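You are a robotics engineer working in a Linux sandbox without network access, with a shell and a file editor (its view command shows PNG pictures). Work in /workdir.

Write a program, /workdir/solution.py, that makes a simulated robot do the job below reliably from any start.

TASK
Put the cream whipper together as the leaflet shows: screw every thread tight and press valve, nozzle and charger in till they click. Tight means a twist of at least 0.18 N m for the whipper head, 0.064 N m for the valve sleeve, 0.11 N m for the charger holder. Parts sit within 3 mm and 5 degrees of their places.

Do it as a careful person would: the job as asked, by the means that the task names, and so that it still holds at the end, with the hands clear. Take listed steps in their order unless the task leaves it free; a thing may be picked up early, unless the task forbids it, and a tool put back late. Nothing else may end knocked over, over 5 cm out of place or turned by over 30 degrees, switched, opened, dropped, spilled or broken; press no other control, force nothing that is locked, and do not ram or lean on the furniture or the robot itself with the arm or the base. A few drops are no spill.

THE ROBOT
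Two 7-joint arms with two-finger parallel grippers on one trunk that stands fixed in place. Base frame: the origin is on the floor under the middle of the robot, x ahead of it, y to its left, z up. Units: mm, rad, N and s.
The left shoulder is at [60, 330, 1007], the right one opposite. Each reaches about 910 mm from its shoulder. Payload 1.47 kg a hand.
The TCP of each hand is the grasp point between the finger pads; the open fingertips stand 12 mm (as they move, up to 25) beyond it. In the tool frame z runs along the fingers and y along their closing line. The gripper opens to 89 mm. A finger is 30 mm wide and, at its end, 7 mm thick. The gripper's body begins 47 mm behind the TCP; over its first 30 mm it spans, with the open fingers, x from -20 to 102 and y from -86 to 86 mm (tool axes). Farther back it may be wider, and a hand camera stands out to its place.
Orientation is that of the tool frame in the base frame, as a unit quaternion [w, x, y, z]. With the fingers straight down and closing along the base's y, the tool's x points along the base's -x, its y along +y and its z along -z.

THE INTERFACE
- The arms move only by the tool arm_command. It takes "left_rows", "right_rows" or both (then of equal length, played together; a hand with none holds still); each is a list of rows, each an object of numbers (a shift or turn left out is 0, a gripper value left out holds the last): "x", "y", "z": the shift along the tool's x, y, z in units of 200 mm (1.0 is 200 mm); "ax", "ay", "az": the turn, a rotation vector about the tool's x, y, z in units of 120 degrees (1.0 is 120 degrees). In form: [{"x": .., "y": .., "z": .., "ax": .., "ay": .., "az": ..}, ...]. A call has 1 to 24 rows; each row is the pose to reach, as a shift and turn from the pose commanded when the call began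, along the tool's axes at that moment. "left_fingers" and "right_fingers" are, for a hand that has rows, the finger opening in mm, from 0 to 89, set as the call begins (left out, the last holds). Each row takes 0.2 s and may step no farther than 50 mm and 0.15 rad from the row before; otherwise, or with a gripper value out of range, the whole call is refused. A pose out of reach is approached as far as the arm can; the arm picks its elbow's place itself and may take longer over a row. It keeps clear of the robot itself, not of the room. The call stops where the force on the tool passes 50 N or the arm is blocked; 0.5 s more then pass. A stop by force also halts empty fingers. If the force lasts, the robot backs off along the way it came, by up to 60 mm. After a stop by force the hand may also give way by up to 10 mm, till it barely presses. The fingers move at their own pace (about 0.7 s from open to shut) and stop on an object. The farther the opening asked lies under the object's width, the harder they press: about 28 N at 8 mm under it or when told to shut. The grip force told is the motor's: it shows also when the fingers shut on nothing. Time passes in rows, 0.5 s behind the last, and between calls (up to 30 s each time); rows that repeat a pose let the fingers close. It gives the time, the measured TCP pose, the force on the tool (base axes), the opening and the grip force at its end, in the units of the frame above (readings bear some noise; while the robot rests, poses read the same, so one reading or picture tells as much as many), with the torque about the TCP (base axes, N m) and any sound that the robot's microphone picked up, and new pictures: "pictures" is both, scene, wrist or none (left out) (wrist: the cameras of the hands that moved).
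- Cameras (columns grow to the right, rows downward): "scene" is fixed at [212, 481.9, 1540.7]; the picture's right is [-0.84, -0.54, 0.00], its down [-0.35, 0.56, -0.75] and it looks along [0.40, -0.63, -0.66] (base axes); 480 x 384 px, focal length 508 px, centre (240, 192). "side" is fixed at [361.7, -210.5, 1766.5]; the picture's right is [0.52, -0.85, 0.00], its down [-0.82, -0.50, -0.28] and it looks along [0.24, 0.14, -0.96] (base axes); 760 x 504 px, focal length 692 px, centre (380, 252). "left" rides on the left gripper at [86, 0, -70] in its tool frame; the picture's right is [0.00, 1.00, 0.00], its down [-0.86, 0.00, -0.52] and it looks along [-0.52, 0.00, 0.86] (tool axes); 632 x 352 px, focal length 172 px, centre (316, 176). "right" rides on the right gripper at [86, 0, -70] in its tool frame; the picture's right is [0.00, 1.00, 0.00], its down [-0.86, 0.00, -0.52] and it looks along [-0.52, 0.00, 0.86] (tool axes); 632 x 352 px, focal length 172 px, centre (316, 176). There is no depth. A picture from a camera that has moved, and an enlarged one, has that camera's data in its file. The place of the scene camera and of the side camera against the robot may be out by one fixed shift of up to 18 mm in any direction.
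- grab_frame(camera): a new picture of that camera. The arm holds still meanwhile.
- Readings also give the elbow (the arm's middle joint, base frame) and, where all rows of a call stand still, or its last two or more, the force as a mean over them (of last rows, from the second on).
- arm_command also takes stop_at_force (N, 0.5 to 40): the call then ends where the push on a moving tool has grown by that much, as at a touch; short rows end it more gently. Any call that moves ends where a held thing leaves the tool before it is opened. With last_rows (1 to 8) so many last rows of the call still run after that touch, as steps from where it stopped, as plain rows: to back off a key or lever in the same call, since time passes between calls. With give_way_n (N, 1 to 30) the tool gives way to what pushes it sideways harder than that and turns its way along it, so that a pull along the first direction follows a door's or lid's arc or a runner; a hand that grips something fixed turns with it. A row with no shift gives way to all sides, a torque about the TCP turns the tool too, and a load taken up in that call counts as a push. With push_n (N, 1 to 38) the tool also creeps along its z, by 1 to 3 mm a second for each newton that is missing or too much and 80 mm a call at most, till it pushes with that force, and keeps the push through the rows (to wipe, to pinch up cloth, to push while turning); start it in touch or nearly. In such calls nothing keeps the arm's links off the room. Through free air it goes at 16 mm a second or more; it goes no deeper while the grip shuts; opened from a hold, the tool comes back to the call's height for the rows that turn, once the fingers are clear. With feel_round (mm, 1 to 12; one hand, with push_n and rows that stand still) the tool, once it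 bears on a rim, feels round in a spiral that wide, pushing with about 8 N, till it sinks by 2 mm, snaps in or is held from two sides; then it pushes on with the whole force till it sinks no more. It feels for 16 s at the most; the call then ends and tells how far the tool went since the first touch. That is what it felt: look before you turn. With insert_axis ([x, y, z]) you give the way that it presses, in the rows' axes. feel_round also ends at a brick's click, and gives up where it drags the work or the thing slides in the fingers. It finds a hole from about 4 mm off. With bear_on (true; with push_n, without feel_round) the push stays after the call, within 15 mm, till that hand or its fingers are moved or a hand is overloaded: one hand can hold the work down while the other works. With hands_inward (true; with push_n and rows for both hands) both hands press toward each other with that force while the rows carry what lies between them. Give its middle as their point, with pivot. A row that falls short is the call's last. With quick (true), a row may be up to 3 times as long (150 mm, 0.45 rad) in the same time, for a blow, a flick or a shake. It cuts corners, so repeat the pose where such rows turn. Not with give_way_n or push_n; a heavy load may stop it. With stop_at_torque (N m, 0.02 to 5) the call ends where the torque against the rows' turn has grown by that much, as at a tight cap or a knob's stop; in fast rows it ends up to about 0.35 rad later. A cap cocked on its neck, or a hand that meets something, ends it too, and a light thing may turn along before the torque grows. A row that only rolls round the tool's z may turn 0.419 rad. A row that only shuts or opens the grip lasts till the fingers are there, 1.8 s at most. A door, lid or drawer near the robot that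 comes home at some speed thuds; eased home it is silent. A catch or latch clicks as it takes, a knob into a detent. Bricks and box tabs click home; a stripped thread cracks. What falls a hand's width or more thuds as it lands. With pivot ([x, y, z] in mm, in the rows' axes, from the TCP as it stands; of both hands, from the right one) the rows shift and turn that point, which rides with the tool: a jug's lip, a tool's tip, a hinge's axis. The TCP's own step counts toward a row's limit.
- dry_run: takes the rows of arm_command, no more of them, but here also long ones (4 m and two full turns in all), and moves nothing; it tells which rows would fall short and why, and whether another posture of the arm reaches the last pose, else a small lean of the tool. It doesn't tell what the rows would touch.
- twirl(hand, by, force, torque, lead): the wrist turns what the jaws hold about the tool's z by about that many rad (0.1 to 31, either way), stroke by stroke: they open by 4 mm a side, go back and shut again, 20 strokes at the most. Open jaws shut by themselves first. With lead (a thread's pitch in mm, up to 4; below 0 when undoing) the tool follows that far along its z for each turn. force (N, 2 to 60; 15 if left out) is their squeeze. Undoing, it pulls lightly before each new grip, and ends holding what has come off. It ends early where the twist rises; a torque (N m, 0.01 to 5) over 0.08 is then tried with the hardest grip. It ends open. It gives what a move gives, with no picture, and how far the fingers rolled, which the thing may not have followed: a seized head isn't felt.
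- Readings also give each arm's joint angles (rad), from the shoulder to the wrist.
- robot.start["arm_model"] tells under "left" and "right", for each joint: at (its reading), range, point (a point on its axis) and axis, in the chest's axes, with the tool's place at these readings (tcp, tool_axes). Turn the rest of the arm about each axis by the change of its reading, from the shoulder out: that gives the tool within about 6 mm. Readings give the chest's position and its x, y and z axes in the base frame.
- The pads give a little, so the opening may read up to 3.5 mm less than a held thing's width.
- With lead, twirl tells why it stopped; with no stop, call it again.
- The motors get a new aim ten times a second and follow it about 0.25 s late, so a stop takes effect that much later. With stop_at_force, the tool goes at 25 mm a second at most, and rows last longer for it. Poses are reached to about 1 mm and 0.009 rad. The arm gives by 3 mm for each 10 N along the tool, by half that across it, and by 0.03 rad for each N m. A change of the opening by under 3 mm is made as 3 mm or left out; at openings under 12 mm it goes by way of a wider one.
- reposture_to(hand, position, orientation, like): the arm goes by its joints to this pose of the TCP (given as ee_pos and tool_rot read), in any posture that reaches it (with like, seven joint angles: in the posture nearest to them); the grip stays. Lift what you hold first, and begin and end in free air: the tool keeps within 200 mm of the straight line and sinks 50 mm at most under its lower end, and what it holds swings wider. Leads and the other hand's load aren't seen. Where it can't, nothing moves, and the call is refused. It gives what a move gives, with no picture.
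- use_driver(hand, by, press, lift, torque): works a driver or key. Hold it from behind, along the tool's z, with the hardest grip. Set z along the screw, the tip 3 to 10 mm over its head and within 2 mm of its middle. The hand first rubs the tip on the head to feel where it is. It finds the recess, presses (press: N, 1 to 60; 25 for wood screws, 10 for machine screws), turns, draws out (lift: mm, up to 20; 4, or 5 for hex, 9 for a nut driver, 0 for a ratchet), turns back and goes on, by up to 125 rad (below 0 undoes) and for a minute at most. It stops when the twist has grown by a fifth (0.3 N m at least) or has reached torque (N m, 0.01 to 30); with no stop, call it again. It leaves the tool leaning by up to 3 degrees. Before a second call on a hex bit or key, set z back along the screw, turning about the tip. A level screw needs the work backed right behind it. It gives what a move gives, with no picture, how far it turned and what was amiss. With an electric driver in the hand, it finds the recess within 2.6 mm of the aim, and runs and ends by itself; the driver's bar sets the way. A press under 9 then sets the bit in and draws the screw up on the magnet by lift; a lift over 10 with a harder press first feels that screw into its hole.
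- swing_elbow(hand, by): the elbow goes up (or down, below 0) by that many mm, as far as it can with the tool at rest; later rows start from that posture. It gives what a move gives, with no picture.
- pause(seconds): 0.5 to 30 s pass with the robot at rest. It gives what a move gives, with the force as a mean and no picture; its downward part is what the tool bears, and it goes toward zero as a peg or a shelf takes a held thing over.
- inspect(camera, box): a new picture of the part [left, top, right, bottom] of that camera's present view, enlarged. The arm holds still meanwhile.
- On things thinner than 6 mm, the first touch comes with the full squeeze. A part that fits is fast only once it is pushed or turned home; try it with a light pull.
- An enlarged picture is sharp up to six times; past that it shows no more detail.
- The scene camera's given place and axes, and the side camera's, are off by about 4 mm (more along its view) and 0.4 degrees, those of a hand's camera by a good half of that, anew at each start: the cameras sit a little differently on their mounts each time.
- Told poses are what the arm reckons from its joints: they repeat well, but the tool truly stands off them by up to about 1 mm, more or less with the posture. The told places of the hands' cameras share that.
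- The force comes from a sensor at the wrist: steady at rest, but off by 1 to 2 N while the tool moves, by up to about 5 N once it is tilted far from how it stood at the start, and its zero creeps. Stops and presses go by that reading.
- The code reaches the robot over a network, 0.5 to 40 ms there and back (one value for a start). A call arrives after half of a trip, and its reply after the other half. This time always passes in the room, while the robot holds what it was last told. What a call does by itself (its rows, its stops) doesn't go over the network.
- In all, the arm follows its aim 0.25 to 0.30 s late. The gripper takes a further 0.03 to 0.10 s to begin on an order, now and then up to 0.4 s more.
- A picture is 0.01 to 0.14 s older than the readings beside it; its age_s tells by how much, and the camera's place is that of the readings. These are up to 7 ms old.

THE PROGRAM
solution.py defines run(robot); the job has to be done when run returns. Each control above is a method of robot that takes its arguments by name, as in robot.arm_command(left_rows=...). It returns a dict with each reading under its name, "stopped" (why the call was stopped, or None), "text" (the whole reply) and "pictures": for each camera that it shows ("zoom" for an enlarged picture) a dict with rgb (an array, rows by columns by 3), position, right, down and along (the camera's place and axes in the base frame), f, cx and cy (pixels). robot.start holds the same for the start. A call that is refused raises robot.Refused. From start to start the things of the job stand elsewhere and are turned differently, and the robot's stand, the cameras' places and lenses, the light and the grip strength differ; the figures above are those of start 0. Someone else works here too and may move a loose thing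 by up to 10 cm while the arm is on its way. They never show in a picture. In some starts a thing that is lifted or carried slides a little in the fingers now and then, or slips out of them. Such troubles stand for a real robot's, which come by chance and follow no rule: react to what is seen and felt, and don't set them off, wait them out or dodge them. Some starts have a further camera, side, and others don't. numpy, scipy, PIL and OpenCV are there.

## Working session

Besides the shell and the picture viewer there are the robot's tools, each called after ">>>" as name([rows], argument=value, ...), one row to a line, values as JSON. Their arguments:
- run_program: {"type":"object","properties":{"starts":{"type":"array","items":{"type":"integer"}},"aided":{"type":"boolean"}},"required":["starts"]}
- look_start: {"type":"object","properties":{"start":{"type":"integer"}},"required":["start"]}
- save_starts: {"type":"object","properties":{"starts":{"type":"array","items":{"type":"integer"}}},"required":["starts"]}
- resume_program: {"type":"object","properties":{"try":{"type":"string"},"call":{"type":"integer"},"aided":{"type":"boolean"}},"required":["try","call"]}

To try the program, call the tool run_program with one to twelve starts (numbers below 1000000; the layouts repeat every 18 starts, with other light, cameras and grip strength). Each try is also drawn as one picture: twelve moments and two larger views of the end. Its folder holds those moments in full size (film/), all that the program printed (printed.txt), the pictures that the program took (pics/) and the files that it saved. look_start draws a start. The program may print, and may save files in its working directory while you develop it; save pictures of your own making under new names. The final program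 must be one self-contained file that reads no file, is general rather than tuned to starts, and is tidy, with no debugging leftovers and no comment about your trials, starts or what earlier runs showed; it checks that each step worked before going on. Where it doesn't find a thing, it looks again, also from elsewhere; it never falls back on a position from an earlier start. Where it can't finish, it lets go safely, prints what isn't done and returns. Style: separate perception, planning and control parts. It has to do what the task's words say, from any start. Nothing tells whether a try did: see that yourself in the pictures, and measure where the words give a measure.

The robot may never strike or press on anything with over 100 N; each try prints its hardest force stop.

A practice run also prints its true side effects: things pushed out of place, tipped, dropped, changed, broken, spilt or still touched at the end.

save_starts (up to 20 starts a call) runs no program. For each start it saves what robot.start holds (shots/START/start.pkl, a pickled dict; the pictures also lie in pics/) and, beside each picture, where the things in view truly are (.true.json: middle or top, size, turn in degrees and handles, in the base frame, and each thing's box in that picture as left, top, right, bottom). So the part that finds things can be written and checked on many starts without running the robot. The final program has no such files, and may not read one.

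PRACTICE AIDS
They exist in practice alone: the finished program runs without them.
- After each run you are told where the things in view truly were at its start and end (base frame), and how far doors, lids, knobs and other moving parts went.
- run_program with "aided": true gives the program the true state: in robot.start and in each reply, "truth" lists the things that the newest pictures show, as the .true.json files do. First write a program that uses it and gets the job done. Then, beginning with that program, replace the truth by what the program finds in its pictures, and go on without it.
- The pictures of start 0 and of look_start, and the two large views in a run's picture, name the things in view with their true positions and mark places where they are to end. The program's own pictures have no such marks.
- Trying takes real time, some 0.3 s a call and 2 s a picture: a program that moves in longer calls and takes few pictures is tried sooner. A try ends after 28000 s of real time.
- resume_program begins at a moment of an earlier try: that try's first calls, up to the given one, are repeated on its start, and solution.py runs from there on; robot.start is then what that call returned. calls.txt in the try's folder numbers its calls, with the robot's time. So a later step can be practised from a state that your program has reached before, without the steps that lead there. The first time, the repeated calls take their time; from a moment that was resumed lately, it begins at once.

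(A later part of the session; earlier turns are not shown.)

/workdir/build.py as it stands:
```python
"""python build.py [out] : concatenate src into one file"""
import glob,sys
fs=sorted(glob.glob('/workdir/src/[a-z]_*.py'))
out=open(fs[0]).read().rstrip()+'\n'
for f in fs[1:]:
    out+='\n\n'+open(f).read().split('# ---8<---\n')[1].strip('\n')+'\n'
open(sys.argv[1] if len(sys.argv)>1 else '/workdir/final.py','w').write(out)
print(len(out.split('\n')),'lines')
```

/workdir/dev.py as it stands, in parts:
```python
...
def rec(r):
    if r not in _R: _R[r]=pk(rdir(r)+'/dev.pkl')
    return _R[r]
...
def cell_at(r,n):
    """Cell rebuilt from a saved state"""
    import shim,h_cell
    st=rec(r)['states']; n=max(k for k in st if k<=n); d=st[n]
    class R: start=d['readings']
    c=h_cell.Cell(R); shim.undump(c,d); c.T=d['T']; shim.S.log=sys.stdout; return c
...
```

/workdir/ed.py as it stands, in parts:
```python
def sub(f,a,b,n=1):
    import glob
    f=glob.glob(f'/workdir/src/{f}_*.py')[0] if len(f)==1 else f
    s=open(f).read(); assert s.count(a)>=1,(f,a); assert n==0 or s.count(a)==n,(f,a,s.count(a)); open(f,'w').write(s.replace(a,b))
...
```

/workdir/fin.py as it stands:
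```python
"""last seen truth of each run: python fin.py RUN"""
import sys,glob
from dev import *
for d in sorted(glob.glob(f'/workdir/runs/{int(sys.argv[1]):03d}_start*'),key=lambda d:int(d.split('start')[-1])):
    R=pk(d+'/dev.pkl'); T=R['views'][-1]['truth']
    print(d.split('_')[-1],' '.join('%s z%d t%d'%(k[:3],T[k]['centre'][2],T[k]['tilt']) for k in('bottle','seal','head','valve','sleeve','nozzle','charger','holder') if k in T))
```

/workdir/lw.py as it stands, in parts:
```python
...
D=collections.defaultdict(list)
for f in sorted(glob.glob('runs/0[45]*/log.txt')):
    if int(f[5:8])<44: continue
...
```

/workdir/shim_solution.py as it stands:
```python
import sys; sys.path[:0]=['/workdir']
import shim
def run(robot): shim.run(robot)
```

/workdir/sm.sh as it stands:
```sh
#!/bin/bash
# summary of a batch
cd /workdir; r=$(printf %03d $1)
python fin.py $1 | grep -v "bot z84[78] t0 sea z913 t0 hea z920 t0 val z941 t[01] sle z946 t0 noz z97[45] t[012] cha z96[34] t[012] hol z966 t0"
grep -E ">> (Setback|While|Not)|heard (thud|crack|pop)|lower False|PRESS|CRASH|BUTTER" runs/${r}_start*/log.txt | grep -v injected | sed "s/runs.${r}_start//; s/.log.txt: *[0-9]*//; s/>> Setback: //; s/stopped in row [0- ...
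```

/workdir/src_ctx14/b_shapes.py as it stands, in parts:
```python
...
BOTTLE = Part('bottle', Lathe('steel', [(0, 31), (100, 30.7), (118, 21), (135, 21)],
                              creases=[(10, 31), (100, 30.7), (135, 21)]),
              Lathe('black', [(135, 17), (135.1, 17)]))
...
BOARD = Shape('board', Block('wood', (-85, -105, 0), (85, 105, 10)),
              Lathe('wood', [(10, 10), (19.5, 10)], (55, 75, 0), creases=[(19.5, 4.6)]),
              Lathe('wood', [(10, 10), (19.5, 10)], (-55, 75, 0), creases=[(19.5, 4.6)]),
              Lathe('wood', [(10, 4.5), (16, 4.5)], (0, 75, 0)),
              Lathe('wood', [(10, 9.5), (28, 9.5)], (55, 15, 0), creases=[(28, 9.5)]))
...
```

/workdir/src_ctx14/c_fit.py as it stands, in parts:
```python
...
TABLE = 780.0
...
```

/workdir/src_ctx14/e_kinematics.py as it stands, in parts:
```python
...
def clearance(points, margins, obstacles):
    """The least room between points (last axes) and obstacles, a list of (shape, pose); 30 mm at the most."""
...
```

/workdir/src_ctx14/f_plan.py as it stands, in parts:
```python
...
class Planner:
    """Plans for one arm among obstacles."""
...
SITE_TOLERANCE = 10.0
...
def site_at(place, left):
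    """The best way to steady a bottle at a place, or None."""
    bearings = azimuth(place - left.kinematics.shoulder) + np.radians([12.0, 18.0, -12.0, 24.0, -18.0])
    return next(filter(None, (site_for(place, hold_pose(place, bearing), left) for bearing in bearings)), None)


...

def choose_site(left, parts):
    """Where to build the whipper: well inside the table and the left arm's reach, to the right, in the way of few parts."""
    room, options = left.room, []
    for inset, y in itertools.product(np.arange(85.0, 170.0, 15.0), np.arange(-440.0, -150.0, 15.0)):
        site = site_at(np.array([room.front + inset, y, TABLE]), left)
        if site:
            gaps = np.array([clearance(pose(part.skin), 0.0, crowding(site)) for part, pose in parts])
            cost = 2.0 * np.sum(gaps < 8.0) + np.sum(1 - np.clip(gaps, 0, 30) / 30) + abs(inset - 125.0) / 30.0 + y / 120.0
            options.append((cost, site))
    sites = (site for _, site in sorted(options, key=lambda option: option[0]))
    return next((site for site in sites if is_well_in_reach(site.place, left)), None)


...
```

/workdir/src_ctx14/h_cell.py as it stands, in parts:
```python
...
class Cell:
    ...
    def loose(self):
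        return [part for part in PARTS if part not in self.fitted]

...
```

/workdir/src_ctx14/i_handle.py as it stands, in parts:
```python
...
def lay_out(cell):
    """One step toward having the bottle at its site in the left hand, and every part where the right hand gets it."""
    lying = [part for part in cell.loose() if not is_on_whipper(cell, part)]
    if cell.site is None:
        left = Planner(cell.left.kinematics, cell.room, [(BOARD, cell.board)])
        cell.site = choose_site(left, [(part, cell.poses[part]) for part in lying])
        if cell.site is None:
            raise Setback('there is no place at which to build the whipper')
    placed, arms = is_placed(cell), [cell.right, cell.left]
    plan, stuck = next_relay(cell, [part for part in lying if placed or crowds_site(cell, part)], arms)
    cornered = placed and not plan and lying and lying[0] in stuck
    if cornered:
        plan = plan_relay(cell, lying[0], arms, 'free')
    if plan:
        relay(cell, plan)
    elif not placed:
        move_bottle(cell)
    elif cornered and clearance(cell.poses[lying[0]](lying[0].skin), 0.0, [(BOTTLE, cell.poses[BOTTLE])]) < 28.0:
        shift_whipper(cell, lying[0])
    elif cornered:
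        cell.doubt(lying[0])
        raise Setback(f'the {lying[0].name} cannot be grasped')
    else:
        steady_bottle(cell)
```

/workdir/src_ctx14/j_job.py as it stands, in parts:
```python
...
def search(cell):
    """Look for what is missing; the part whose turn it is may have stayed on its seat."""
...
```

View /workdir/view/a.png

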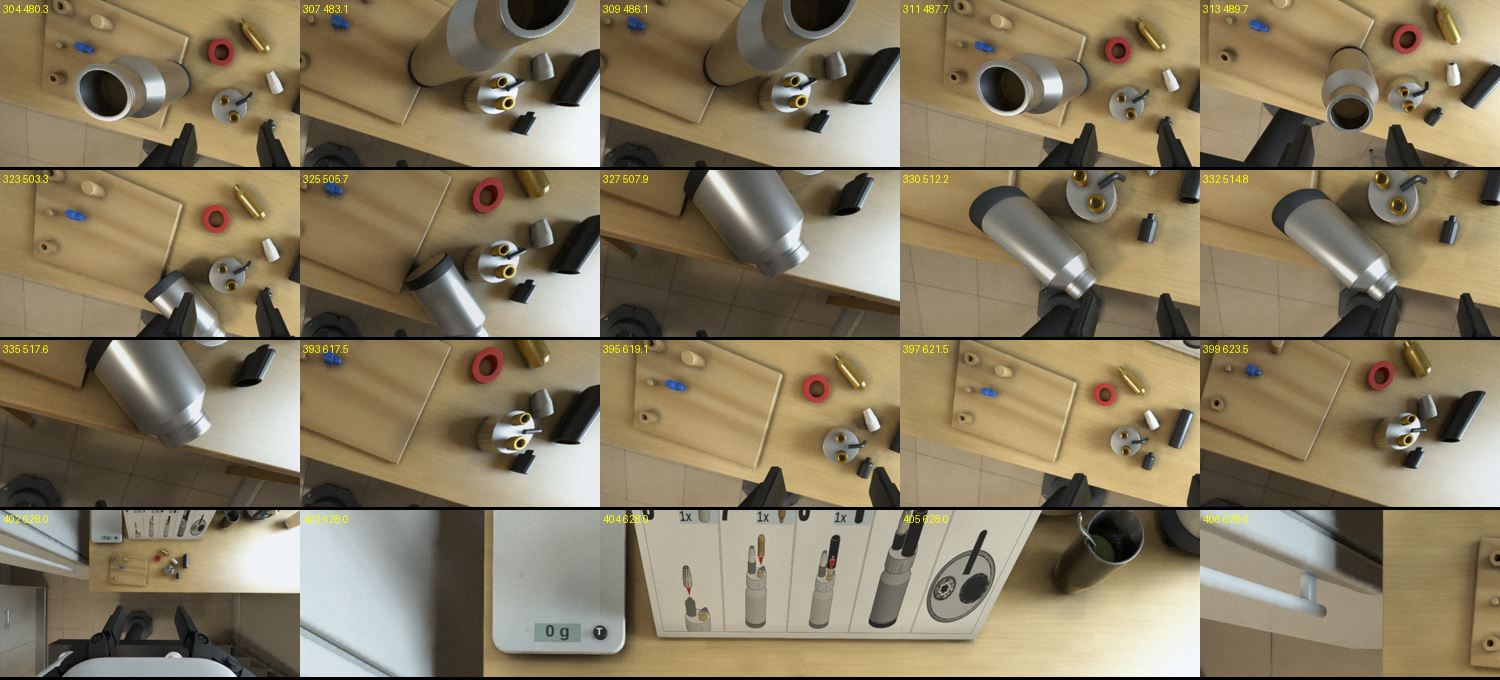

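```bash
cd /workdir && cat > e.py <<'EOF'
from ed import *
sub('f', '''def choose_site(left, parts):
    """Where to build the whipper: well inside the table and the left arm's reach, to the right, in the way of few parts."""
    room, options = left.room, []
    for inset, y in itertools.product(np.arange(85.0, 170.0, 15.0), np.arange(-440.0, -150.0, 15.0)):
        site = site_at(np.array([room.front + inset, y, TABLE]), left)
        if site:
''', '''def choose_site(left, board, parts):
    """Where to build the whipper: on the bare table, well within the left arm's reach, in the way of few parts."""
    room, options = left.room, []
    for inset, y in itertools.product(np.arange(85.0, 170.0, 15.0), np.arange(-440.0, -150.0, 15.0)):
        site = site_at(np.array([room.front + inset, y, TABLE]), left)
        if site and clearance(BOTTLE.skin + site.place, 0.0, [(BOARD, board)]) > 3 * SITE_TOLERANCE:
''')
sub('i', "choose_site(left, [(part", "choose_site(left, cell.board, [(part")
EOF
python e.py && cat > t0.py <<'EOF'
from dev import *
from j_job import *
import glob, multiprocessing as mp
runs=sorted(glob.glob('runs/06[3458]_start*')+glob.glob('runs/05[69]_start*'))
def one(d):
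    r=d.split('/')[1]; s=int(r.split('start')[1])
    try:
        L=open(d+'/log.txt').read(); n=int(re.search(r'#(\d+) (PICK|STEADY)',L).group(1))
        n=max(k for k in rec(r)['states'] if k<=n); c=cell_at(r,n)
        left=Planner(c.left.kinematics,c.room,[(BOARD,c.board)])
        site=choose_site(left,c.board,[(p,c.poses[p]) for p in c.loose()])
        old=re.search(r'steady w6.*\[(.*)\]',L)
        return s%18,s,np.round(site.place[:2]-[c.room.front,0]),round(float(clearance(BOTTLE.skin+site.place,0.,[(BOARD,c.board)]))),old and round(float(old.group(1).split()[1]))
    except Exception as e: return s%18,s,repr(e)[:60],0,0
with mp.Pool(8) as p: out=p.map(one,runs)
for k in range(18): print(k,' | '.join('%s g%s was%s'%(o[2],o[3],o[4]) for o in out if o[0]==k))
EOF
nproc; time python t0.py
```

```text
2
0 AttributeError("'NoneType' object has no attribute 'place'") g0 was0 | AttributeError("'NoneType' object has no attribute 'place'") g0 was0 | AttributeError("'NoneType' object has no attribute 'place'") g0 was0
1 AttributeError("'NoneType' object has no attribute 'place'") g0 was0 | AttributeError("'NoneType' object has no attribute 'place'") g0 was0 | AttributeError("'NoneType' object has no attribute 'place'") g0 was0 | AttributeError("'NoneType' object has no attribute 'place'") g0 was0
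2 AttributeError("'NoneType' object has no attribute 'place'") g0 was0 | AttributeError("'NoneType' object has no attribute 'place'") g0 was0
3 AttributeError("'NoneType' object has no attribute 'place'") g0 was0
4 AttributeError("'NoneType' object has no attribute 'place'") g0 was0 | AttributeError("'NoneType' object has no attribute 'place'") g0 was0
5 AttributeError("'NoneType' object has no attribute 'place'") g0 was0 | AttributeError("'NoneType' object has no attribute 'place'") g0 was0
6 AttributeError("'NoneType' object has no attribute 'place'") g0 was0 | AttributeError("'NoneType' object has no attribute 'place'") g0 was0
7 AttributeError("'NoneType' object has no attribute 'place'") g0 was0 | AttributeError("'NoneType' object has no attribute 'place'") g0 was0 | AttributeError("'NoneType' object has no attribute 'place'") g0 was0 | AttributeError("'NoneType' object has no attribute 'place'") g0 was0
8 AttributeError("'NoneType' object has no attribute 'place'") g0 was0 | AttributeError("'NoneType' object has no attribute 'place'") g0 was0 | AttributeError("'NoneType' object has no attribute 'place'") g0 was0
9 AttributeError("'NoneType' object has no attribute 'place'") g0 was0 | AttributeError("'NoneType' object has no attribute 'place'") g0 was0 | AttributeError("'NoneType' object has no attribute 'place'") g0 was0
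10 AttributeError("'NoneType' object has no attribute 'place'") g0 was0 | AttributeError("'NoneType' object has no attribute 'place'") g0 was0
11 AttributeError("'NoneType' object has no attribute 'place'") g0 was0 | AttributeError("'NoneType' object has no attribute 'place'") g0 was0
12 AttributeError("'NoneType' object has no attribute 'place'") g0 was0 | AttributeError("'NoneType' object has no attribute 'place'") g0 was0
13 AttributeError("'NoneType' object has no attribute 'place'") g0 was0 | AttributeError("'NoneType' object has no attribute 'place'") g0 was0 | AttributeError("'NoneType' object has no attribute 'place'") g0 was0 | AttributeError("'NoneType' object has no attribute 'place'") g0 was0
14 AttributeError("'NoneType' object has no attribute 'place'") g0 was0 | AttributeError("'NoneType' object has no attribute 'place'") g0 was0
15 AttributeError("'NoneType' object has no attribute 'place'") g0 was0 | AttributeError("'NoneType' object has no attribute 'place'") g0 was0 | AttributeError("'NoneType' object has no attribute 'place'") g0 was0 | AttributeError("'NoneType' object has no attribute 'place'") g0 was0 | AttributeError("'NoneType' object has no attribute 'place'") g0 was0
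16 AttributeError("'NoneType' object has no attribute 'place'") g0 was0 | AttributeError("'NoneType' object has no attribute 'place'") g0 was0 | AttributeError("'NoneType' object has no attribute 'place'") g0 was0 | AttributeError("'NoneType' object has no attribute 'place'") g0 was0 | AttributeError("'NoneType' object has no attribute 'place'") g0 was0
17 AttributeError("'NoneType' object has no attribute 'place'") g0 was0 | AttributeError("'NoneType' object has no attribute 'place'") g0 was0 | AttributeError("'NoneType' object has no attribute 'place'") g0 was0
real	0m19.361s
user	0m35.575s
sys	0m1.712s
```

```bash
cd /workdir && grep -n "def clearance" -A16 src/e_kinematics.py; grep -n "clearance(" src/*.py | cut -c1-175 | grep -v "def clearance"
```

```text
151:def clearance(points, margins, obstacles):
152-    """The least room between points (last axes) and obstacles, a list of (shape, pose); 30 mm at the most."""
153-    flat, margins = points.reshape(-1, 3), np.broadcast_to(margins, points.shape[:-1]).ravel()
154-    room, squares, reach = np.full(len(flat), 30.0), np.einsum('ij,ij->i', flat, flat), margins.max() + 30.0
155-    for shape, pose in obstacles:
156-        hub = pose(shape.hub)
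157-        near = np.flatnonzero(squares - flat @ (2 * hub) < (shape.span + reach) ** 2 - hub @ hub)
158-        if len(near):
159-            room[near] = np.minimum(room[near], shape.distance(pose.local(flat[near])) - margins[near])
160-    return room.reshape(points.shape[:-1]).min(axis=-1)
src/f_plan.py:56:        return clearance(np.array([tool(points) for tool in tools]), margins, self.obstacles + list(also))
src/f_plan.py:65:        return joints if clearance(line, LINK_RADIUS, self.obstacles) > 5.0 else None
src/f_plan.py:224:                    and clearance(sight, 12.0, self.obstacles) > 0
src/f_plan.py:354:        if 70.0 < (site.place + shift)[0] - left.room.front < 175.0 and clearance(path, 0.0, left.obstacles).min() > -1.0:
src/f_plan.py:372:        if site and clearance(BOTTLE.skin + site.place, 0.0, [(BOARD, board)]) > 3 * SITE_TOLERANCE:
src/f_plan.py:373:            gaps = np.array([clearance(pose(part.skin), 0.0, crowding(site)) for part, pose in parts])
src/f_plan.py:390:        gap = clearance(skins + (10.0 * on_board[:, None, None] + 14.0) * UP, 0.0, obstacles)
src/f_plan.py:391:        apart = clearance(skins, 0.0, [(shape, pose) for shape, pose in obstacles if shape in PARTS])
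src/h_cell.py:76:        return float(clearance(pose(part.skin), 0.0, [(self.room.table, Pose([0, 0, 0])), (BOARD, self.board)]))
src/i_handle.py:20:    return clearance(cell.poses[part](part.skin), 0.0, crowding(cell.site)) < 8.0
src/i_handle.py:72:    gaps = {other: clearance(pose(part.skin), 0.0, [(other, cell.poses[other])])
src/i_handle.py:257:    elif cornered and clearance(cell.poses[lying[0]](lying[0].skin), 0.0, [(BOTTLE, cell.poses[BOTTLE])]) < 28.0:
```

```bash
cd /workdir && sed -i 's/> 3 \* SITE_TOLERANCE:/> 2 * SITE_TOLERANCE:/' src/f_plan.py && sed -i "s/'%s g%s was%s'%(o\[2\],o\[3\],o\[4\])/'%s g%s w%s'%(str(o[2])[:16],o[3],o[4])/" t0.py && python t0.py
```

```text
0 [ 130. -335.] g30 w-335 | [ 130. -335.] g30 w-334 | [ 130. -320.] g30 w-320
1 [ 130. -290.] g30 w-290 | [ 130. -290.] g30 w-290 | [ 130. -290.] g30 w-290 | [ 130. -290.] g30 w-291
2 [ 130. -365.] g30 w-365 | [ 130. -365.] g30 w-366
3 [ 130. -290.] g30 w-290
4 [  85. -365.] g30 w-364 | [  85. -365.] g30 w-364
5 [ 130. -365.] g30 w-365 | [ 130. -365.] g30 w-365
6 [ 130. -290.] g30 w-290 | [ 130. -290.] g30 w-290
7 [ 130. -335.] g30 w-335 | [ 130. -335.] g30 w-334 | [ 130. -335.] g30 w-334 | [ 130. -335.] g30 w-335
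8 [ 130. -290.] g30 w-289 | [ 130. -290.] g30 w-290 | [ 130. -290.] g30 w-291
9 [  85. -320.] g30 w-320 | [  85. -320.] g30 w-320 | [ 130. -290.] g30 wNone
10 [ 130. -335.] g30 w-336 | [ 130. -335.] g30 w-335
11 [ 130. -335.] g30 w-336 | [ 130. -335.] g30 w-335
12 [ 130. -290.] g30 w-289 | [ 130. -290.] g30 w-290
13 [ 130. -290.] g30 w-290 | [ 130. -290.] g30 w-290 | [ 130. -290.] g30 w-290 | [ 130. -290.] g30 w-290
14 [ 130. -290.] g30 w-290 | [ 130. -290.] g30 w-288
15 [ 130. -335.] g30 w-335 | [ 130. -335.] g30 w-335 | [ 130. -335.] g30 w-335 | [ 130. -335.] g30 w-335 | [ 130. -335.] g30 w-335
16 [ 130. -290.] g30 w-290 | [ 130. -290.] g30 w-290 | [ 130. -290.] g30 w-290 | [ 130. -290.] g30 w-290 | [ 130. -290.] g30 w-290
17 [ 130. -320.] g30 w-321 | [ 130. -335.] g30 w-335 | [ 130. -335.] g30 w-334
```

```bash
cd /workdir && python build.py solution.py && python unused.py && cp solution.py solution_v5.py && cp shim_solution.py solution.py
```

```text
2497 lines
unused def __mul__
unused def __call__
unused var curves eye
long lines []
[]
```

>>> run_program(starts=[423,441,459,477,424,425,426,427,428,429,431,437], aided=true)

```text
start 423: the program ran to its end; ended at 960 s after 578 calls; force stops 0; side effects: none; picture: runs/069_start423/film.png
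truly, at the start (base frame, mm): whipper bottle middle [665.0, -282.0, 847.0], turned -79.0 degrees; red seal middle [561.0, 106.0, 785.0], turned 144.0 degrees; whipper head middle [562.0, -231.0, 800.0], turned 82.0 degrees; blue valve middle [707.0, 126.0, 787.0], turned 140.0 degrees; valve sleeve middle [585.0, -4.0, 801.0], turned -42.0 degrees; star nozzle middle [641.0, 133.0, 788.0], turned 148.0 degrees; cream charger middle [734.0, -263.0, 789.0], turned 151.0 degrees; charger holder middle [577.0, -70.0, 803.0], turned 92.0 degrees; whipper parts board middle [625.0, -54.0, 794.0], turned -94.0 degrees
truly, at the end (base frame, mm): whipper bottle middle [628.0, -291.0, 847.0], turned -80.0 degrees; red seal middle [628.0, -291.0, 913.0], turned 78.0 degrees; whipper head middle [637.0, -292.0, 920.0], turned -98.0 degrees; blue valve middle [630.0, -275.0, 941.0], turned -109.0 degrees; valve sleeve middle [630.0, -275.0, 946.0], turned -111.0 degrees; star nozzle middle [630.0, -276.0, 974.0], turned -74.0 degrees; cream charger middle [626.0, -306.0, 964.0], turned -8.0 degrees; charger holder middle [626.0, -306.0, 966.0], turned -86.0 degrees
truly, parts that move: kitchen scale tare button slides from 0 (shut) to 2 (open) mm: -0 at the start, -0 to -0 on the way, -0 at the end; blender speed dial turns from 0 (shut) to 135 (open) degrees: 0 at the start, 0 to 0 on the way, 0 at the end

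start 441: the program ran to its end; ended at 1013 s after 623 calls; force stops 0; side effects: none; picture: runs/069_start441/film.png
truly, at the start (base frame, mm): whipper bottle middle [665.0, -282.0, 847.0], turned -79.0 degrees; red seal middle [561.0, 106.0, 785.0], turned 144.0 degrees; whipper head middle [562.0, -231.0, 800.0], turned 82.0 degrees; blue valve middle [707.0, 126.0, 787.0], turned 140.0 degrees; valve sleeve middle [585.0, -4.0, 801.0], turned -42.0 degrees; star nozzle middle [641.0, 133.0, 788.0], turned 148.0 degrees; cream charger middle [734.0, -263.0, 789.0], turned 151.0 degrees; charger holder middle [577.0, -70.0, 803.0], turned 92.0 degrees; freezer door middle [718.0, 558.0, 1265.0], turned to 0.0 degrees (shut 0.0, open 112.0)
truly, at the end (base frame, mm): whipper bottle middle [583.0, -321.0, 847.0], turned -74.0 degrees; red seal middle [583.0, -321.0, 913.0], turned 78.0 degrees; whipper head middle [591.0, -320.0, 920.0], turned -82.0 degrees; blue valve middle [580.0, -306.0, 941.0], turned -92.0 degrees; valve sleeve middle [580.0, -306.0, 946.0], turned -96.0 degrees; star nozzle middle [580.0, -306.0, 974.0], turned -62.0 degrees; cream charger middle [585.0, -336.0, 964.0], turned 173.0 degrees; charger holder middle [585.0, -336.0, 966.0], turned -69.0 degrees
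truly, parts that move: freezer door turns from 0 (shut) to 112 (open) degrees: 0 at the start, 0 to 0 on the way, 0 at the end; kitchen scale tare button slides from 0 (shut) to 2 (open) mm: -0 at the start, -0 to -0 on the way, -0 at the end; pulse button slides from 0 (shut) to 3 (open) mm: -0 at the start, -0 to -0 on the way, -0 at the end

start 459: the program ran to its end; ended at 992 s after 594 calls; force stops 0; side effects: none; picture: runs/069_start459/film.png
truly, at the start (base frame, mm): whipper bottle middle [665.0, -282.0, 847.0], turned -79.0 degrees; red seal middle [561.0, 106.0, 785.0], turned 144.0 degrees; whipper head middle [562.0, -231.0, 800.0], turned 82.0 degrees; blue valve middle [707.0, 126.0, 787.0], turned 140.0 degrees; valve sleeve middle [585.0, -4.0, 801.0], turned -42.0 degrees; star nozzle middle [641.0, 133.0, 788.0], turned 148.0 degrees; cream charger middle [734.0, -263.0, 789.0], turned 151.0 degrees; charger holder middle [577.0, -70.0, 803.0], turned 92.0 degrees; freezer door middle [718.0, 558.0, 1265.0], turned to 0.0 degrees (shut 0.0, open 112.0)
truly, at the end (base frame, mm): whipper bottle middle [583.0, -319.0, 847.0], turned -118.0 degrees; red seal middle [584.0, -319.0, 913.0], turned 75.0 degrees; whipper head middle [592.0, -320.0, 920.0], turned -95.0 degrees; blue valve middle [584.0, -303.0, 941.0], turned -133.0 degrees; valve sleeve middle [584.0, -303.0, 946.0], turned -110.0 degrees; star nozzle middle [584.0, -303.0, 974.0], turned -69.0 degrees; cream charger middle [582.0, -333.0, 963.0], turned -5.0 degrees; charger holder middle [582.0, -333.0, 966.0], turned -83.0 degrees
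truly, parts that move: freezer door turns from 0 (shut) to 112 (open) degrees: 0 at the start, 0 to 0 on the way, 0 at the end; kitchen scale tare button slides from 0 (shut) to 2 (open) mm: -0 at the start, -0 to -0 on the way, -0 at the end

start 477: the program ran to its end; ended at 1229 s after 716 calls; force stops 0; side effects: none; picture: runs/069_start477/film.png
truly, at the start (base frame, mm): whipper bottle middle [665.0, -282.0, 847.0], turned -79.0 degrees; red seal middle [561.0, 106.0, 785.0], turned 144.0 degrees; whipper head middle [562.0, -231.0, 800.0], turned 82.0 degrees; blue valve middle [707.0, 126.0, 787.0], turned 140.0 degrees; valve sleeve middle [585.0, -4.0, 801.0], turned -42.0 degrees; star nozzle middle [641.0, 133.0, 788.0], turned 148.0 degrees; cream charger middle [734.0, -263.0, 789.0], turned 151.0 degrees; charger holder middle [577.0, -70.0, 803.0], turned 92.0 degrees
truly, at the end (base frame, mm): whipper bottle middle [583.0, -317.0, 847.0], turned -75.0 degrees; red seal middle [584.0, -317.0, 913.0], turned 118.0 degrees; whipper head middle [592.0, -315.0, 920.0], turned -80.0 degrees; blue valve middle [580.0, -301.0, 941.0], turned -79.0 degrees; valve sleeve middle [580.0, -301.0, 946.0], turned 149.0 degrees; star nozzle middle [580.0, -301.0, 974.0], turned 122.0 degrees; cream charger middle [586.0, -331.0, 963.0], turned 76.0 degrees; charger holder middle [586.0, -331.0, 966.0], turned -68.0 degrees
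truly, parts that move: kitchen scale tare button slides from 0 (shut) to 2 (open) mm: -0 at the start, -0 to -0 on the way, -0 at the end; blender speed dial turns from 0 (shut) to 135 (open) degrees: 0 at the start, 0 to 0 on the way, 0 at the end

start 424: the program ran to its end; ended at 1127 s after 699 calls; force stops 0; side effects: none; picture: runs/069_start424/film.png
truly, at the start (base frame, mm): whipper bottle middle [637.0, -69.0, 847.0], turned -90.0 degrees; red seal middle [640.0, -179.0, 785.0], turned -103.0 degrees; whipper head middle [622.0, 53.0, 800.0], turned 63.0 degrees; blue valve middle [514.0, 3.0, 787.0], turned 81.0 degrees; valve sleeve middle [459.0, 268.0, 791.0], turned -157.0 degrees; star nozzle middle [515.0, 76.0, 788.0], turned -116.0 degrees; cream charger middle [619.0, 322.0, 789.0], turned 84.0 degrees; charger holder middle [705.0, -53.0, 793.0], turned -167.0 degrees; whipper parts board middle [598.0, 192.0, 794.0], turned -96.0 degrees
truly, at the end (base frame, mm): whipper bottle middle [577.0, -337.0, 847.0], turned -96.0 degrees; red seal middle [578.0, -338.0, 913.0], turned -79.0 degrees; whipper head middle [586.0, -339.0, 920.0], turned -101.0 degrees; blue valve middle [580.0, -321.0, 941.0], turned 93.0 degrees; valve sleeve middle [580.0, -321.0, 946.0], turned -57.0 degrees; star nozzle middle [580.0, -322.0, 974.0], turned -35.0 degrees; cream charger middle [574.0, -352.0, 964.0], turned 69.0 degrees; charger holder middle [575.0, -351.0, 966.0], turned -55.0 degrees
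truly, parts that move: kitchen scale tare button slides from 0 (shut) to 2 (open) mm: -0 at the start, -0 to -0 on the way, -0 at the end; blender speed dial turns from 0 (shut) to 135 (open) degrees: 0 at the start, 0 to 0 on the way, 0 at the end

start 425: the program ran to its end; ended at 1127 s after 686 calls; force stops 0; side effects: none; picture: runs/069_start425/film.png
truly, at the start (base frame, mm): whipper bottle middle [616.0, -86.0, 847.0], turned -90.0 degrees; red seal middle [484.0, 4.0, 785.0], turned -174.0 degrees; whipper head middle [663.0, 24.0, 800.0], turned 75.0 degrees; blue valve middle [587.0, 139.0, 797.0], turned 175.0 degrees; valve sleeve middle [604.0, 320.0, 791.0], turned -144.0 degrees; star nozzle middle [661.0, 335.0, 788.0], turned 136.0 degrees; cream charger middle [545.0, 201.0, 799.0], turned -93.0 degrees; charger holder middle [633.0, 92.0, 803.0], turned 33.0 degrees; whipper parts board middle [615.0, 173.0, 794.0], turned -89.0 degrees
truly, at the end (base frame, mm): whipper bottle middle [577.0, -338.0, 847.0], turned -95.0 degrees; red seal middle [578.0, -337.0, 913.0], turned -165.0 degrees; whipper head middle [586.0, -339.0, 920.0], turned -101.0 degrees; blue valve middle [580.0, -322.0, 941.0], turned -131.0 degrees; valve sleeve middle [580.0, -322.0, 946.0], turned -89.0 degrees; star nozzle middle [580.0, -322.0, 974.0], turned -129.0 degrees; cream charger middle [574.0, -352.0, 964.0], turned -111.0 degrees; charger holder middle [574.0, -352.0, 966.0], turned -112.0 degrees
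truly, parts that move: kitchen scale tare button slides from 0 (shut) to 2 (open) mm: -0 at the start, -0 to -0 on the way, -0 at the end; blender speed dial turns from 0 (shut) to 135 (open) degrees: 0 at the start, 0 to 0 on the way, 0 at the end

start 426: the program ran to its end; ended at 1116 s after 674 calls; force stops 0; side effects: none; picture: runs/069_start426/film.png
truly, at the start (base frame, mm): whipper bottle middle [686.0, -60.0, 847.0], turned -110.0 degrees; red seal middle [570.0, 338.0, 785.0], turned 171.0 degrees; whipper head middle [552.0, 10.0, 800.0], turned 54.0 degrees; blue valve middle [650.0, 47.0, 787.0], turned 90.0 degrees; valve sleeve middle [518.0, 96.0, 791.0], turned 93.0 degrees; star nozzle middle [520.0, 231.0, 788.0], turned -133.0 degrees; cream charger middle [731.0, 292.0, 796.0], turned -35.0 degrees; charger holder middle [519.0, 191.0, 793.0], turned 43.0 degrees
truly, at the end (base frame, mm): whipper bottle middle [626.0, -290.0, 847.0], turned -115.0 degrees; red seal middle [626.0, -290.0, 913.0], turned 79.0 degrees; whipper head middle [634.0, -292.0, 920.0], turned -100.0 degrees; blue valve middle [628.0, -275.0, 941.0], turned -83.0 degrees; valve sleeve middle [628.0, -275.0, 946.0], turned -117.0 degrees; star nozzle middle [628.0, -275.0, 974.0], turned 14.0 degrees; cream charger middle [623.0, -305.0, 964.0], turned -89.0 degrees; charger holder middle [623.0, -305.0, 966.0], turned -85.0 degrees
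truly, parts that move: kitchen scale tare button slides from 0 (shut) to 2 (open) mm: -0 at the start, -0 to -0 on the way, -0 at the end; blender speed dial turns from 0 (shut) to 135 (open) degrees: 0 at the start, 0 to 0 on the way, 0 at the end

start 427: the program ran to its end; ended at 715 s after 881 calls; force stops 0; side effects: whip sleeve on the floor; whip board was pushed out of place; picture: runs/069_start427/film.png
truly, at the start (base frame, mm): whipper bottle middle [691.0, -221.0, 847.0], turned -87.0 degrees; red seal middle [601.0, -124.0, 785.0], turned -90.0 degrees; whipper head middle [644.0, 199.0, 800.0], turned 82.0 degrees; blue valve middle [529.0, 111.0, 787.0], turned 166.0 degrees; valve sleeve middle [539.0, -105.0, 791.0], turned 170.0 degrees; star nozzle middle [707.0, 151.0, 788.0], turned 148.0 degrees; cream charger middle [760.0, -56.0, 789.0], turned -89.0 degrees; charger holder middle [601.0, -270.0, 793.0], turned 60.0 degrees
truly, at the end (base frame, mm): whipper bottle middle [627.0, -291.0, 847.0], turned -87.0 degrees; red seal middle [543.0, -200.0, 785.0], turned -16.0 degrees; whipper head middle [631.0, 36.0, 806.0], turned -81.0 degrees; blue valve middle [596.0, -31.0, 797.0], turned -135.0 degrees; valve sleeve middle [230.0, -446.0, 11.0], turned -53.0 degrees; star nozzle middle [707.0, 151.0, 788.0], turned 148.0 degrees; cream charger middle [760.0, -56.0, 789.0], turned -89.0 degrees; charger holder middle [619.0, -389.0, 794.0], turned 45.0 degrees; kitchen scale tare button middle [804.0, 65.0, 799.0], slid to -0.0 (shut 0.0, open 2.0); kitchen scale middle [890.0, 120.0, 789.0], turned -90.0 degrees; whipper parts board middle [548.0, -50.0, 794.0], turned -125.0 degrees; leaflet middle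 [887.0, -197.0, 913.0], turned -91.0 degrees
truly, parts that move: kitchen scale tare button slides from 0 (shut) to 2 (open) mm: -0 at the start, -0 to -0 on the way, -0 at the end

start 428: the program ran to its end; ended at 1071 s after 629 calls; force stops 0; side effects: none; picture: runs/069_start428/film.png
truly, at the start (base frame, mm): whipper bottle middle [661.0, -143.0, 847.0], turned -82.0 degrees; red seal middle [741.0, -31.0, 785.0], turned -120.0 degrees; whipper head middle [647.0, 96.0, 810.0], turned -36.0 degrees; blue valve middle [519.0, -7.0, 787.0], turned 120.0 degrees; valve sleeve middle [610.0, -76.0, 791.0], turned 98.0 degrees; star nozzle middle [726.0, 137.0, 799.0], turned 128.0 degrees; cream charger middle [606.0, 298.0, 789.0], turned 111.0 degrees; charger holder middle [524.0, 36.0, 793.0], turned 47.0 degrees; whipper parts board middle [645.0, 125.0, 794.0], turned -90.0 degrees
truly, at the end (base frame, mm): whipper bottle middle [631.0, -293.0, 847.0], turned -116.0 degrees; red seal middle [631.0, -293.0, 913.0], turned -129.0 degrees; whipper head middle [639.0, -293.0, 920.0], turned -88.0 degrees; blue valve middle [630.0, -277.0, 941.0], turned -101.0 degrees; valve sleeve middle [630.0, -277.0, 946.0], turned -87.0 degrees; star nozzle middle [630.0, -277.0, 974.0], turned -115.0 degrees; cream charger middle [631.0, -307.0, 963.0], turned 11.0 degrees; charger holder middle [631.0, -307.0, 966.0], turned -102.0 degrees
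truly, parts that move: kitchen scale tare button slides from 0 (shut) to 2 (open) mm: -0 at the start, -0 to -0 on the way, -0 at the end; blender speed dial turns from 0 (shut) to 135 (open) degrees: 0 at the start, 0 to 0 on the way, 0 at the end

start 429: the program ran to its end; ended at 1183 s after 731 calls; force stops 0; side effects: none; picture: runs/069_start429/film.png
truly, at the start (base frame, mm): whipper bottle middle [658.0, -165.0, 847.0], turned -74.0 degrees; red seal middle [557.0, -202.0, 785.0], turned 78.0 degrees; whipper head middle [514.0, -58.0, 800.0], turned 81.0 degrees; blue valve middle [676.0, -86.0, 787.0], turned 116.0 degrees; valve sleeve middle [721.0, -65.0, 791.0], turned 73.0 degrees; star nozzle middle [480.0, 21.0, 788.0], turned -178.0 degrees; cream charger middle [477.0, 102.0, 789.0], turned 48.0 degrees; charger holder middle [467.0, 197.0, 793.0], turned -86.0 degrees; whipper parts board middle [595.0, 75.0, 794.0], turned -90.0 degrees; kitchen scale tare button middle [754.0, 115.0, 799.0], slid to -0.0 (shut 0.0, open 2.0)
truly, at the end (base frame, mm): whipper bottle middle [575.0, -340.0, 847.0], turned -75.0 degrees; red seal middle [576.0, -340.0, 913.0], turned 54.0 degrees; whipper head middle [584.0, -341.0, 920.0], turned -97.0 degrees; blue valve middle [577.0, -324.0, 941.0], turned -88.0 degrees; valve sleeve middle [577.0, -324.0, 946.0], turned -54.0 degrees; star nozzle middle [577.0, -324.0, 974.0], turned -120.0 degrees; cream charger middle [573.0, -354.0, 963.0], turned 0.0 degrees; charger holder middle [573.0, -354.0, 966.0], turned 67.0 degrees
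truly, parts that move: kitchen scale tare button slides from 0 (shut) to 2 (open) mm: -0 at the start, -0 to -0 on the way, -0 at the end; blender speed dial turns from 0 (shut) to 135 (open) degrees: 0 at the start, 0 to 0 on the way, 0 at the end; pulse button slides from 0 (shut) to 3 (open) mm: -0 at the start, -0 to -0 on the way, -0 at the end

start 431: the program ran to its end; ended at 983 s after 620 calls; force stops 0; side effects: none; picture: runs/069_start431/film.png
truly, at the start (base frame, mm): whipper bottle middle [646.0, -125.0, 847.0], turned -110.0 degrees; red seal middle [504.0, -60.0, 785.0], turned 132.0 degrees; whipper head middle [657.0, 260.0, 800.0], turned 28.0 degrees; blue valve middle [497.0, 254.0, 787.0], turned 69.0 degrees; valve sleeve middle [717.0, 5.0, 791.0], turned -164.0 degrees; star nozzle middle [571.0, -46.0, 788.0], turned 53.0 degrees; cream charger middle [558.0, -120.0, 789.0], turned -145.0 degrees; charger holder middle [502.0, 71.0, 799.0], turned 147.0 degrees; whipper parts board middle [608.0, 107.0, 794.0], turned -86.0 degrees; kitchen scale tare button middle [754.0, 165.0, 799.0], slid to -0.0 (shut 0.0, open 2.0)
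truly, at the end (base frame, mm): whipper bottle middle [577.0, -335.0, 847.0], turned -114.0 degrees; red seal middle [577.0, -334.0, 913.0], turned 141.0 degrees; whipper head middle [586.0, -336.0, 920.0], turned -100.0 degrees; blue valve middle [580.0, -319.0, 941.0], turned -112.0 degrees; valve sleeve middle [580.0, -319.0, 946.0], turned -49.0 degrees; star nozzle middle [580.0, -319.0, 974.0], turned -79.0 degrees; cream charger middle [575.0, -349.0, 964.0], turned -99.0 degrees; charger holder middle [575.0, -349.0, 966.0], turned -87.0 degrees
truly, parts that move: kitchen scale tare button slides from 0 (shut) to 2 (open) mm: -0 at the start, -0 to -0 on the way, -0 at the end; blender speed dial turns from 0 (shut) to 135 (open) degrees: 0 at the start, 0 to 0 on the way, 0 at the end; pulse button slides from 0 (shut) to 3 (open) mm: -0 at the start, -0 to -0 on the way, -0 at the end

start 437: the program ran to its end; ended at 974 s after 593 calls; force stops 0; side effects: none; picture: runs/069_start437/film.png
truly, at the start (base frame, mm): whipper bottle middle [597.0, -176.0, 847.0], turned -92.0 degrees; red seal middle [518.0, -201.0, 785.0], turned -20.0 degrees; whipper head middle [630.0, 11.0, 810.0], turned -134.0 degrees; blue valve middle [631.0, 234.0, 787.0], turned 110.0 degrees; valve sleeve middle [523.0, -108.0, 791.0], turned -73.0 degrees; star nozzle middle [444.0, 79.0, 788.0], turned -178.0 degrees; cream charger middle [674.0, -72.0, 789.0], turned 147.0 degrees; charger holder middle [570.0, 236.0, 794.0], turned 71.0 degrees; whipper parts board middle [545.0, 75.0, 794.0], turned -90.0 degrees; kitchen scale tare button middle [704.0, 115.0, 799.0], slid to -0.0 (shut 0.0, open 2.0)
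truly, at the end (base frame, mm): whipper bottle middle [528.0, -367.0, 847.0], turned -100.0 degrees; red seal middle [528.0, -367.0, 913.0], turned -44.0 degrees; whipper head middle [536.0, -370.0, 920.0], turned -107.0 degrees; blue valve middle [532.0, -352.0, 941.0], turned 120.0 degrees; valve sleeve middle [532.0, -352.0, 946.0], turned -108.0 degrees; star nozzle middle [532.0, -352.0, 974.0], turned -127.0 degrees; cream charger middle [523.0, -381.0, 963.0], turned -117.0 degrees; charger holder middle [523.0, -381.0, 966.0], turned 117.0 degrees
truly, parts that move: kitchen scale tare button slides from 0 (shut) to 2 (open) mm: -0 at the start, -0 to -0 on the way, -0 at the end; blender speed dial turns from 0 (shut) to 135 (open) degrees: 0 at the start, 0 to 0 on the way, 0 at the end
```

```bash
cd /workdir && cp solution_v5.py solution.py; ./sm.sh 69
```

```text
start427 bot z847 t0 sea z785 t0 hea z806 t20 val z797 t90 sle z11 t90 noz z788 t90 cha z789 t90 hol z794 t90

424: #84 the valve has moved. #126 slip r. #401 slip r. #515 slip r. #588 slip r.
425: #71 slip r. #161 slip l. #254 the hand fell short of its goal. #270 slip r. #315 slip r.
426: #154 the fingers met something on their way to the nozzle.
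427: #120 heard thud, thud #159 the sleeve is not where it was. #231 the sleeve is not where it was. #303 the sleeve is not where it was. #367 not found: sleeve. #439 the sleeve is not where it was. #511 the sleeve is not where it was. #575 not found: sleeve. #651 the sleeve is not where it was. #727 the sleeve is not where it was. #804 the sleeve is not where it was. #881 the sleeve is not where it was.
428: #150 the charger has moved. #352 PRESS swivel 0.53
429: #100 slip r. #485 slip r. #558 slip r. #608 slip r. #628 slip r.
431: #468 PRESS square
437: #300 slip r.
441: #69 slip r. #481 slip r.
459: #295 PRESS swivel 0.72
477: #150 the nozzle has moved. #158 the nozzle has moved. #176 slip l. #403 lower False off [ 0. -5.3 17.2] #411 lower False off [-0.6 2.3 31.6] #419 lower False off [-3.8 0.1 30.8] #420 the sleeve did not go onto its seat. #444 slip r. #561 PRESS square
```

```bash
cd /workdir; awk '{n=substr($2,2)+0; if(n<=135) print}' runs/069_start427/log.txt | grep -v " -$" | cut -c1-150 | sed -n '9,60p'; awk '{n=substr($2,2)+0; if(n>=112 && n<=124) print}' runs/069_start427/trace.txt | cut -c1-220
```

```text
   11 #27   survey valve at [526.9 110.1 785. ] tilt88 az-102 ERR[-2.1 -0.9 -2. ] t90
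   11 #27   room 496.0 228.5 [887.1 118.8 780. ] [ 788.2 -194.9  780. ] [644.9  24.4 780. ]
   39 #35   see holder at [ 600.7 -270.5  793.4] tilt90 az143 ERR[-0.3 -0.5  0.4] t90 s0.99 [30, 33, 35]
   44 #39   see seal at [ 599.9 -123.9  785. ] tilt0 az-2 ERR[-1.1  0.1 -0. ] t0 s1.01 [37, 39]
   49 #43   see charger at [759.1 -55.9 788.9] tilt90 az91 ERR[-0.9  0.1 -0.1] t90 s1.11 [41, 43]
   56 #48   see sleeve at [ 538.3 -104.9  791. ] tilt90 az-100 ERR[-0.7  0.1 -0. ] t90 s1.24 [45, 48]
   60 #52   see valve at [528.3 109.4 786.8] tilt90 az-102 ERR[-0.7 -1.6 -0.2] t90 s1.02 [50, 52]
   65 #56   see nozzle at [706.5 150.3 789. ] tilt90 az-125 ERR[-0.5 -0.7  1. ] t90 s1.01 [54, 56]
   70 #60   see head at [644.2 198.3 797.6] tilt2 az81 ERR[ 0.2 -0.7 -2.4] t0 dyaw-1 s1.03 [58, 60]
   84 #67   see holder at [ 600.8 -270.3  793.4] tilt90 az143 ERR[-0.2 -0.3  0.4] t90 s0.98 [62, 65, 67]
   84 #67 PICK right holder cost0.1 open40 lean0
   89 #70   confirm holder at [ 600.9 -270.3  793.4] tilt90 az143 ERR[-0.1 -0.3  0.4] t90
   95 #74   holds w26.8 f24.8
   95 #74 PUT [ 616.  -391.5  793.4]
  117 #85   see holder at [ 618.1 -388.1  793.3] tilt90 az-45 ERR[-0.9  0.9 -0.7] t90 s1.05 [81, 83, 85]
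  122 #89   see bottle at [ 690.5 -222.   847.5] tilt0 az0 ERR[-0.5 -1.   0.5] t0 s1.06 [87, 89]
  122 #89 PICK right bottle cost0.0 open55 lean0
  125 #92   confirm bottle at [ 691.  -220.8  847.5] tilt0 az0 ERR[-0.   0.2  0.5] t0
  131 #96   holds w42.9 f28.0
  131 #96 PUT [ 626.  -290.   847.5]
  152 #112   see head at [644.7 200.1 800. ] tilt0 az82 ERR[ 0.7  1.1 -0. ] t0 dyaw-0 s0.99 [110, 112]
  152 #112 PICK left head cost0.5 open69 lean7
  157 #115   confirm head at [644.5 199.9 800. ] tilt0 az82 ERR[ 0.5  0.9 -0. ] t0 dyaw-0
  164 #119   holds w56.8 f28.1
  164 #119 PUT [616.   28.5 804. ]
  170 #120   heard thud, thud in ['take_route', 'travel', 'put_down']
  186 #131   see head at [630.4  35.9 805.3] tilt20 az-80 ERR[-0.6 -0.1 -0.7] t20 dyaw1 s0.99 [129, 131]
  194 #135   see valve at [528.3 109.6 786.8] tilt90 az-102 ERR[-0.7 -1.4 -0.2] t90 s1.03 [133, 135]
  194 #135 PICK right valve cost0.1 open27 lean0
```

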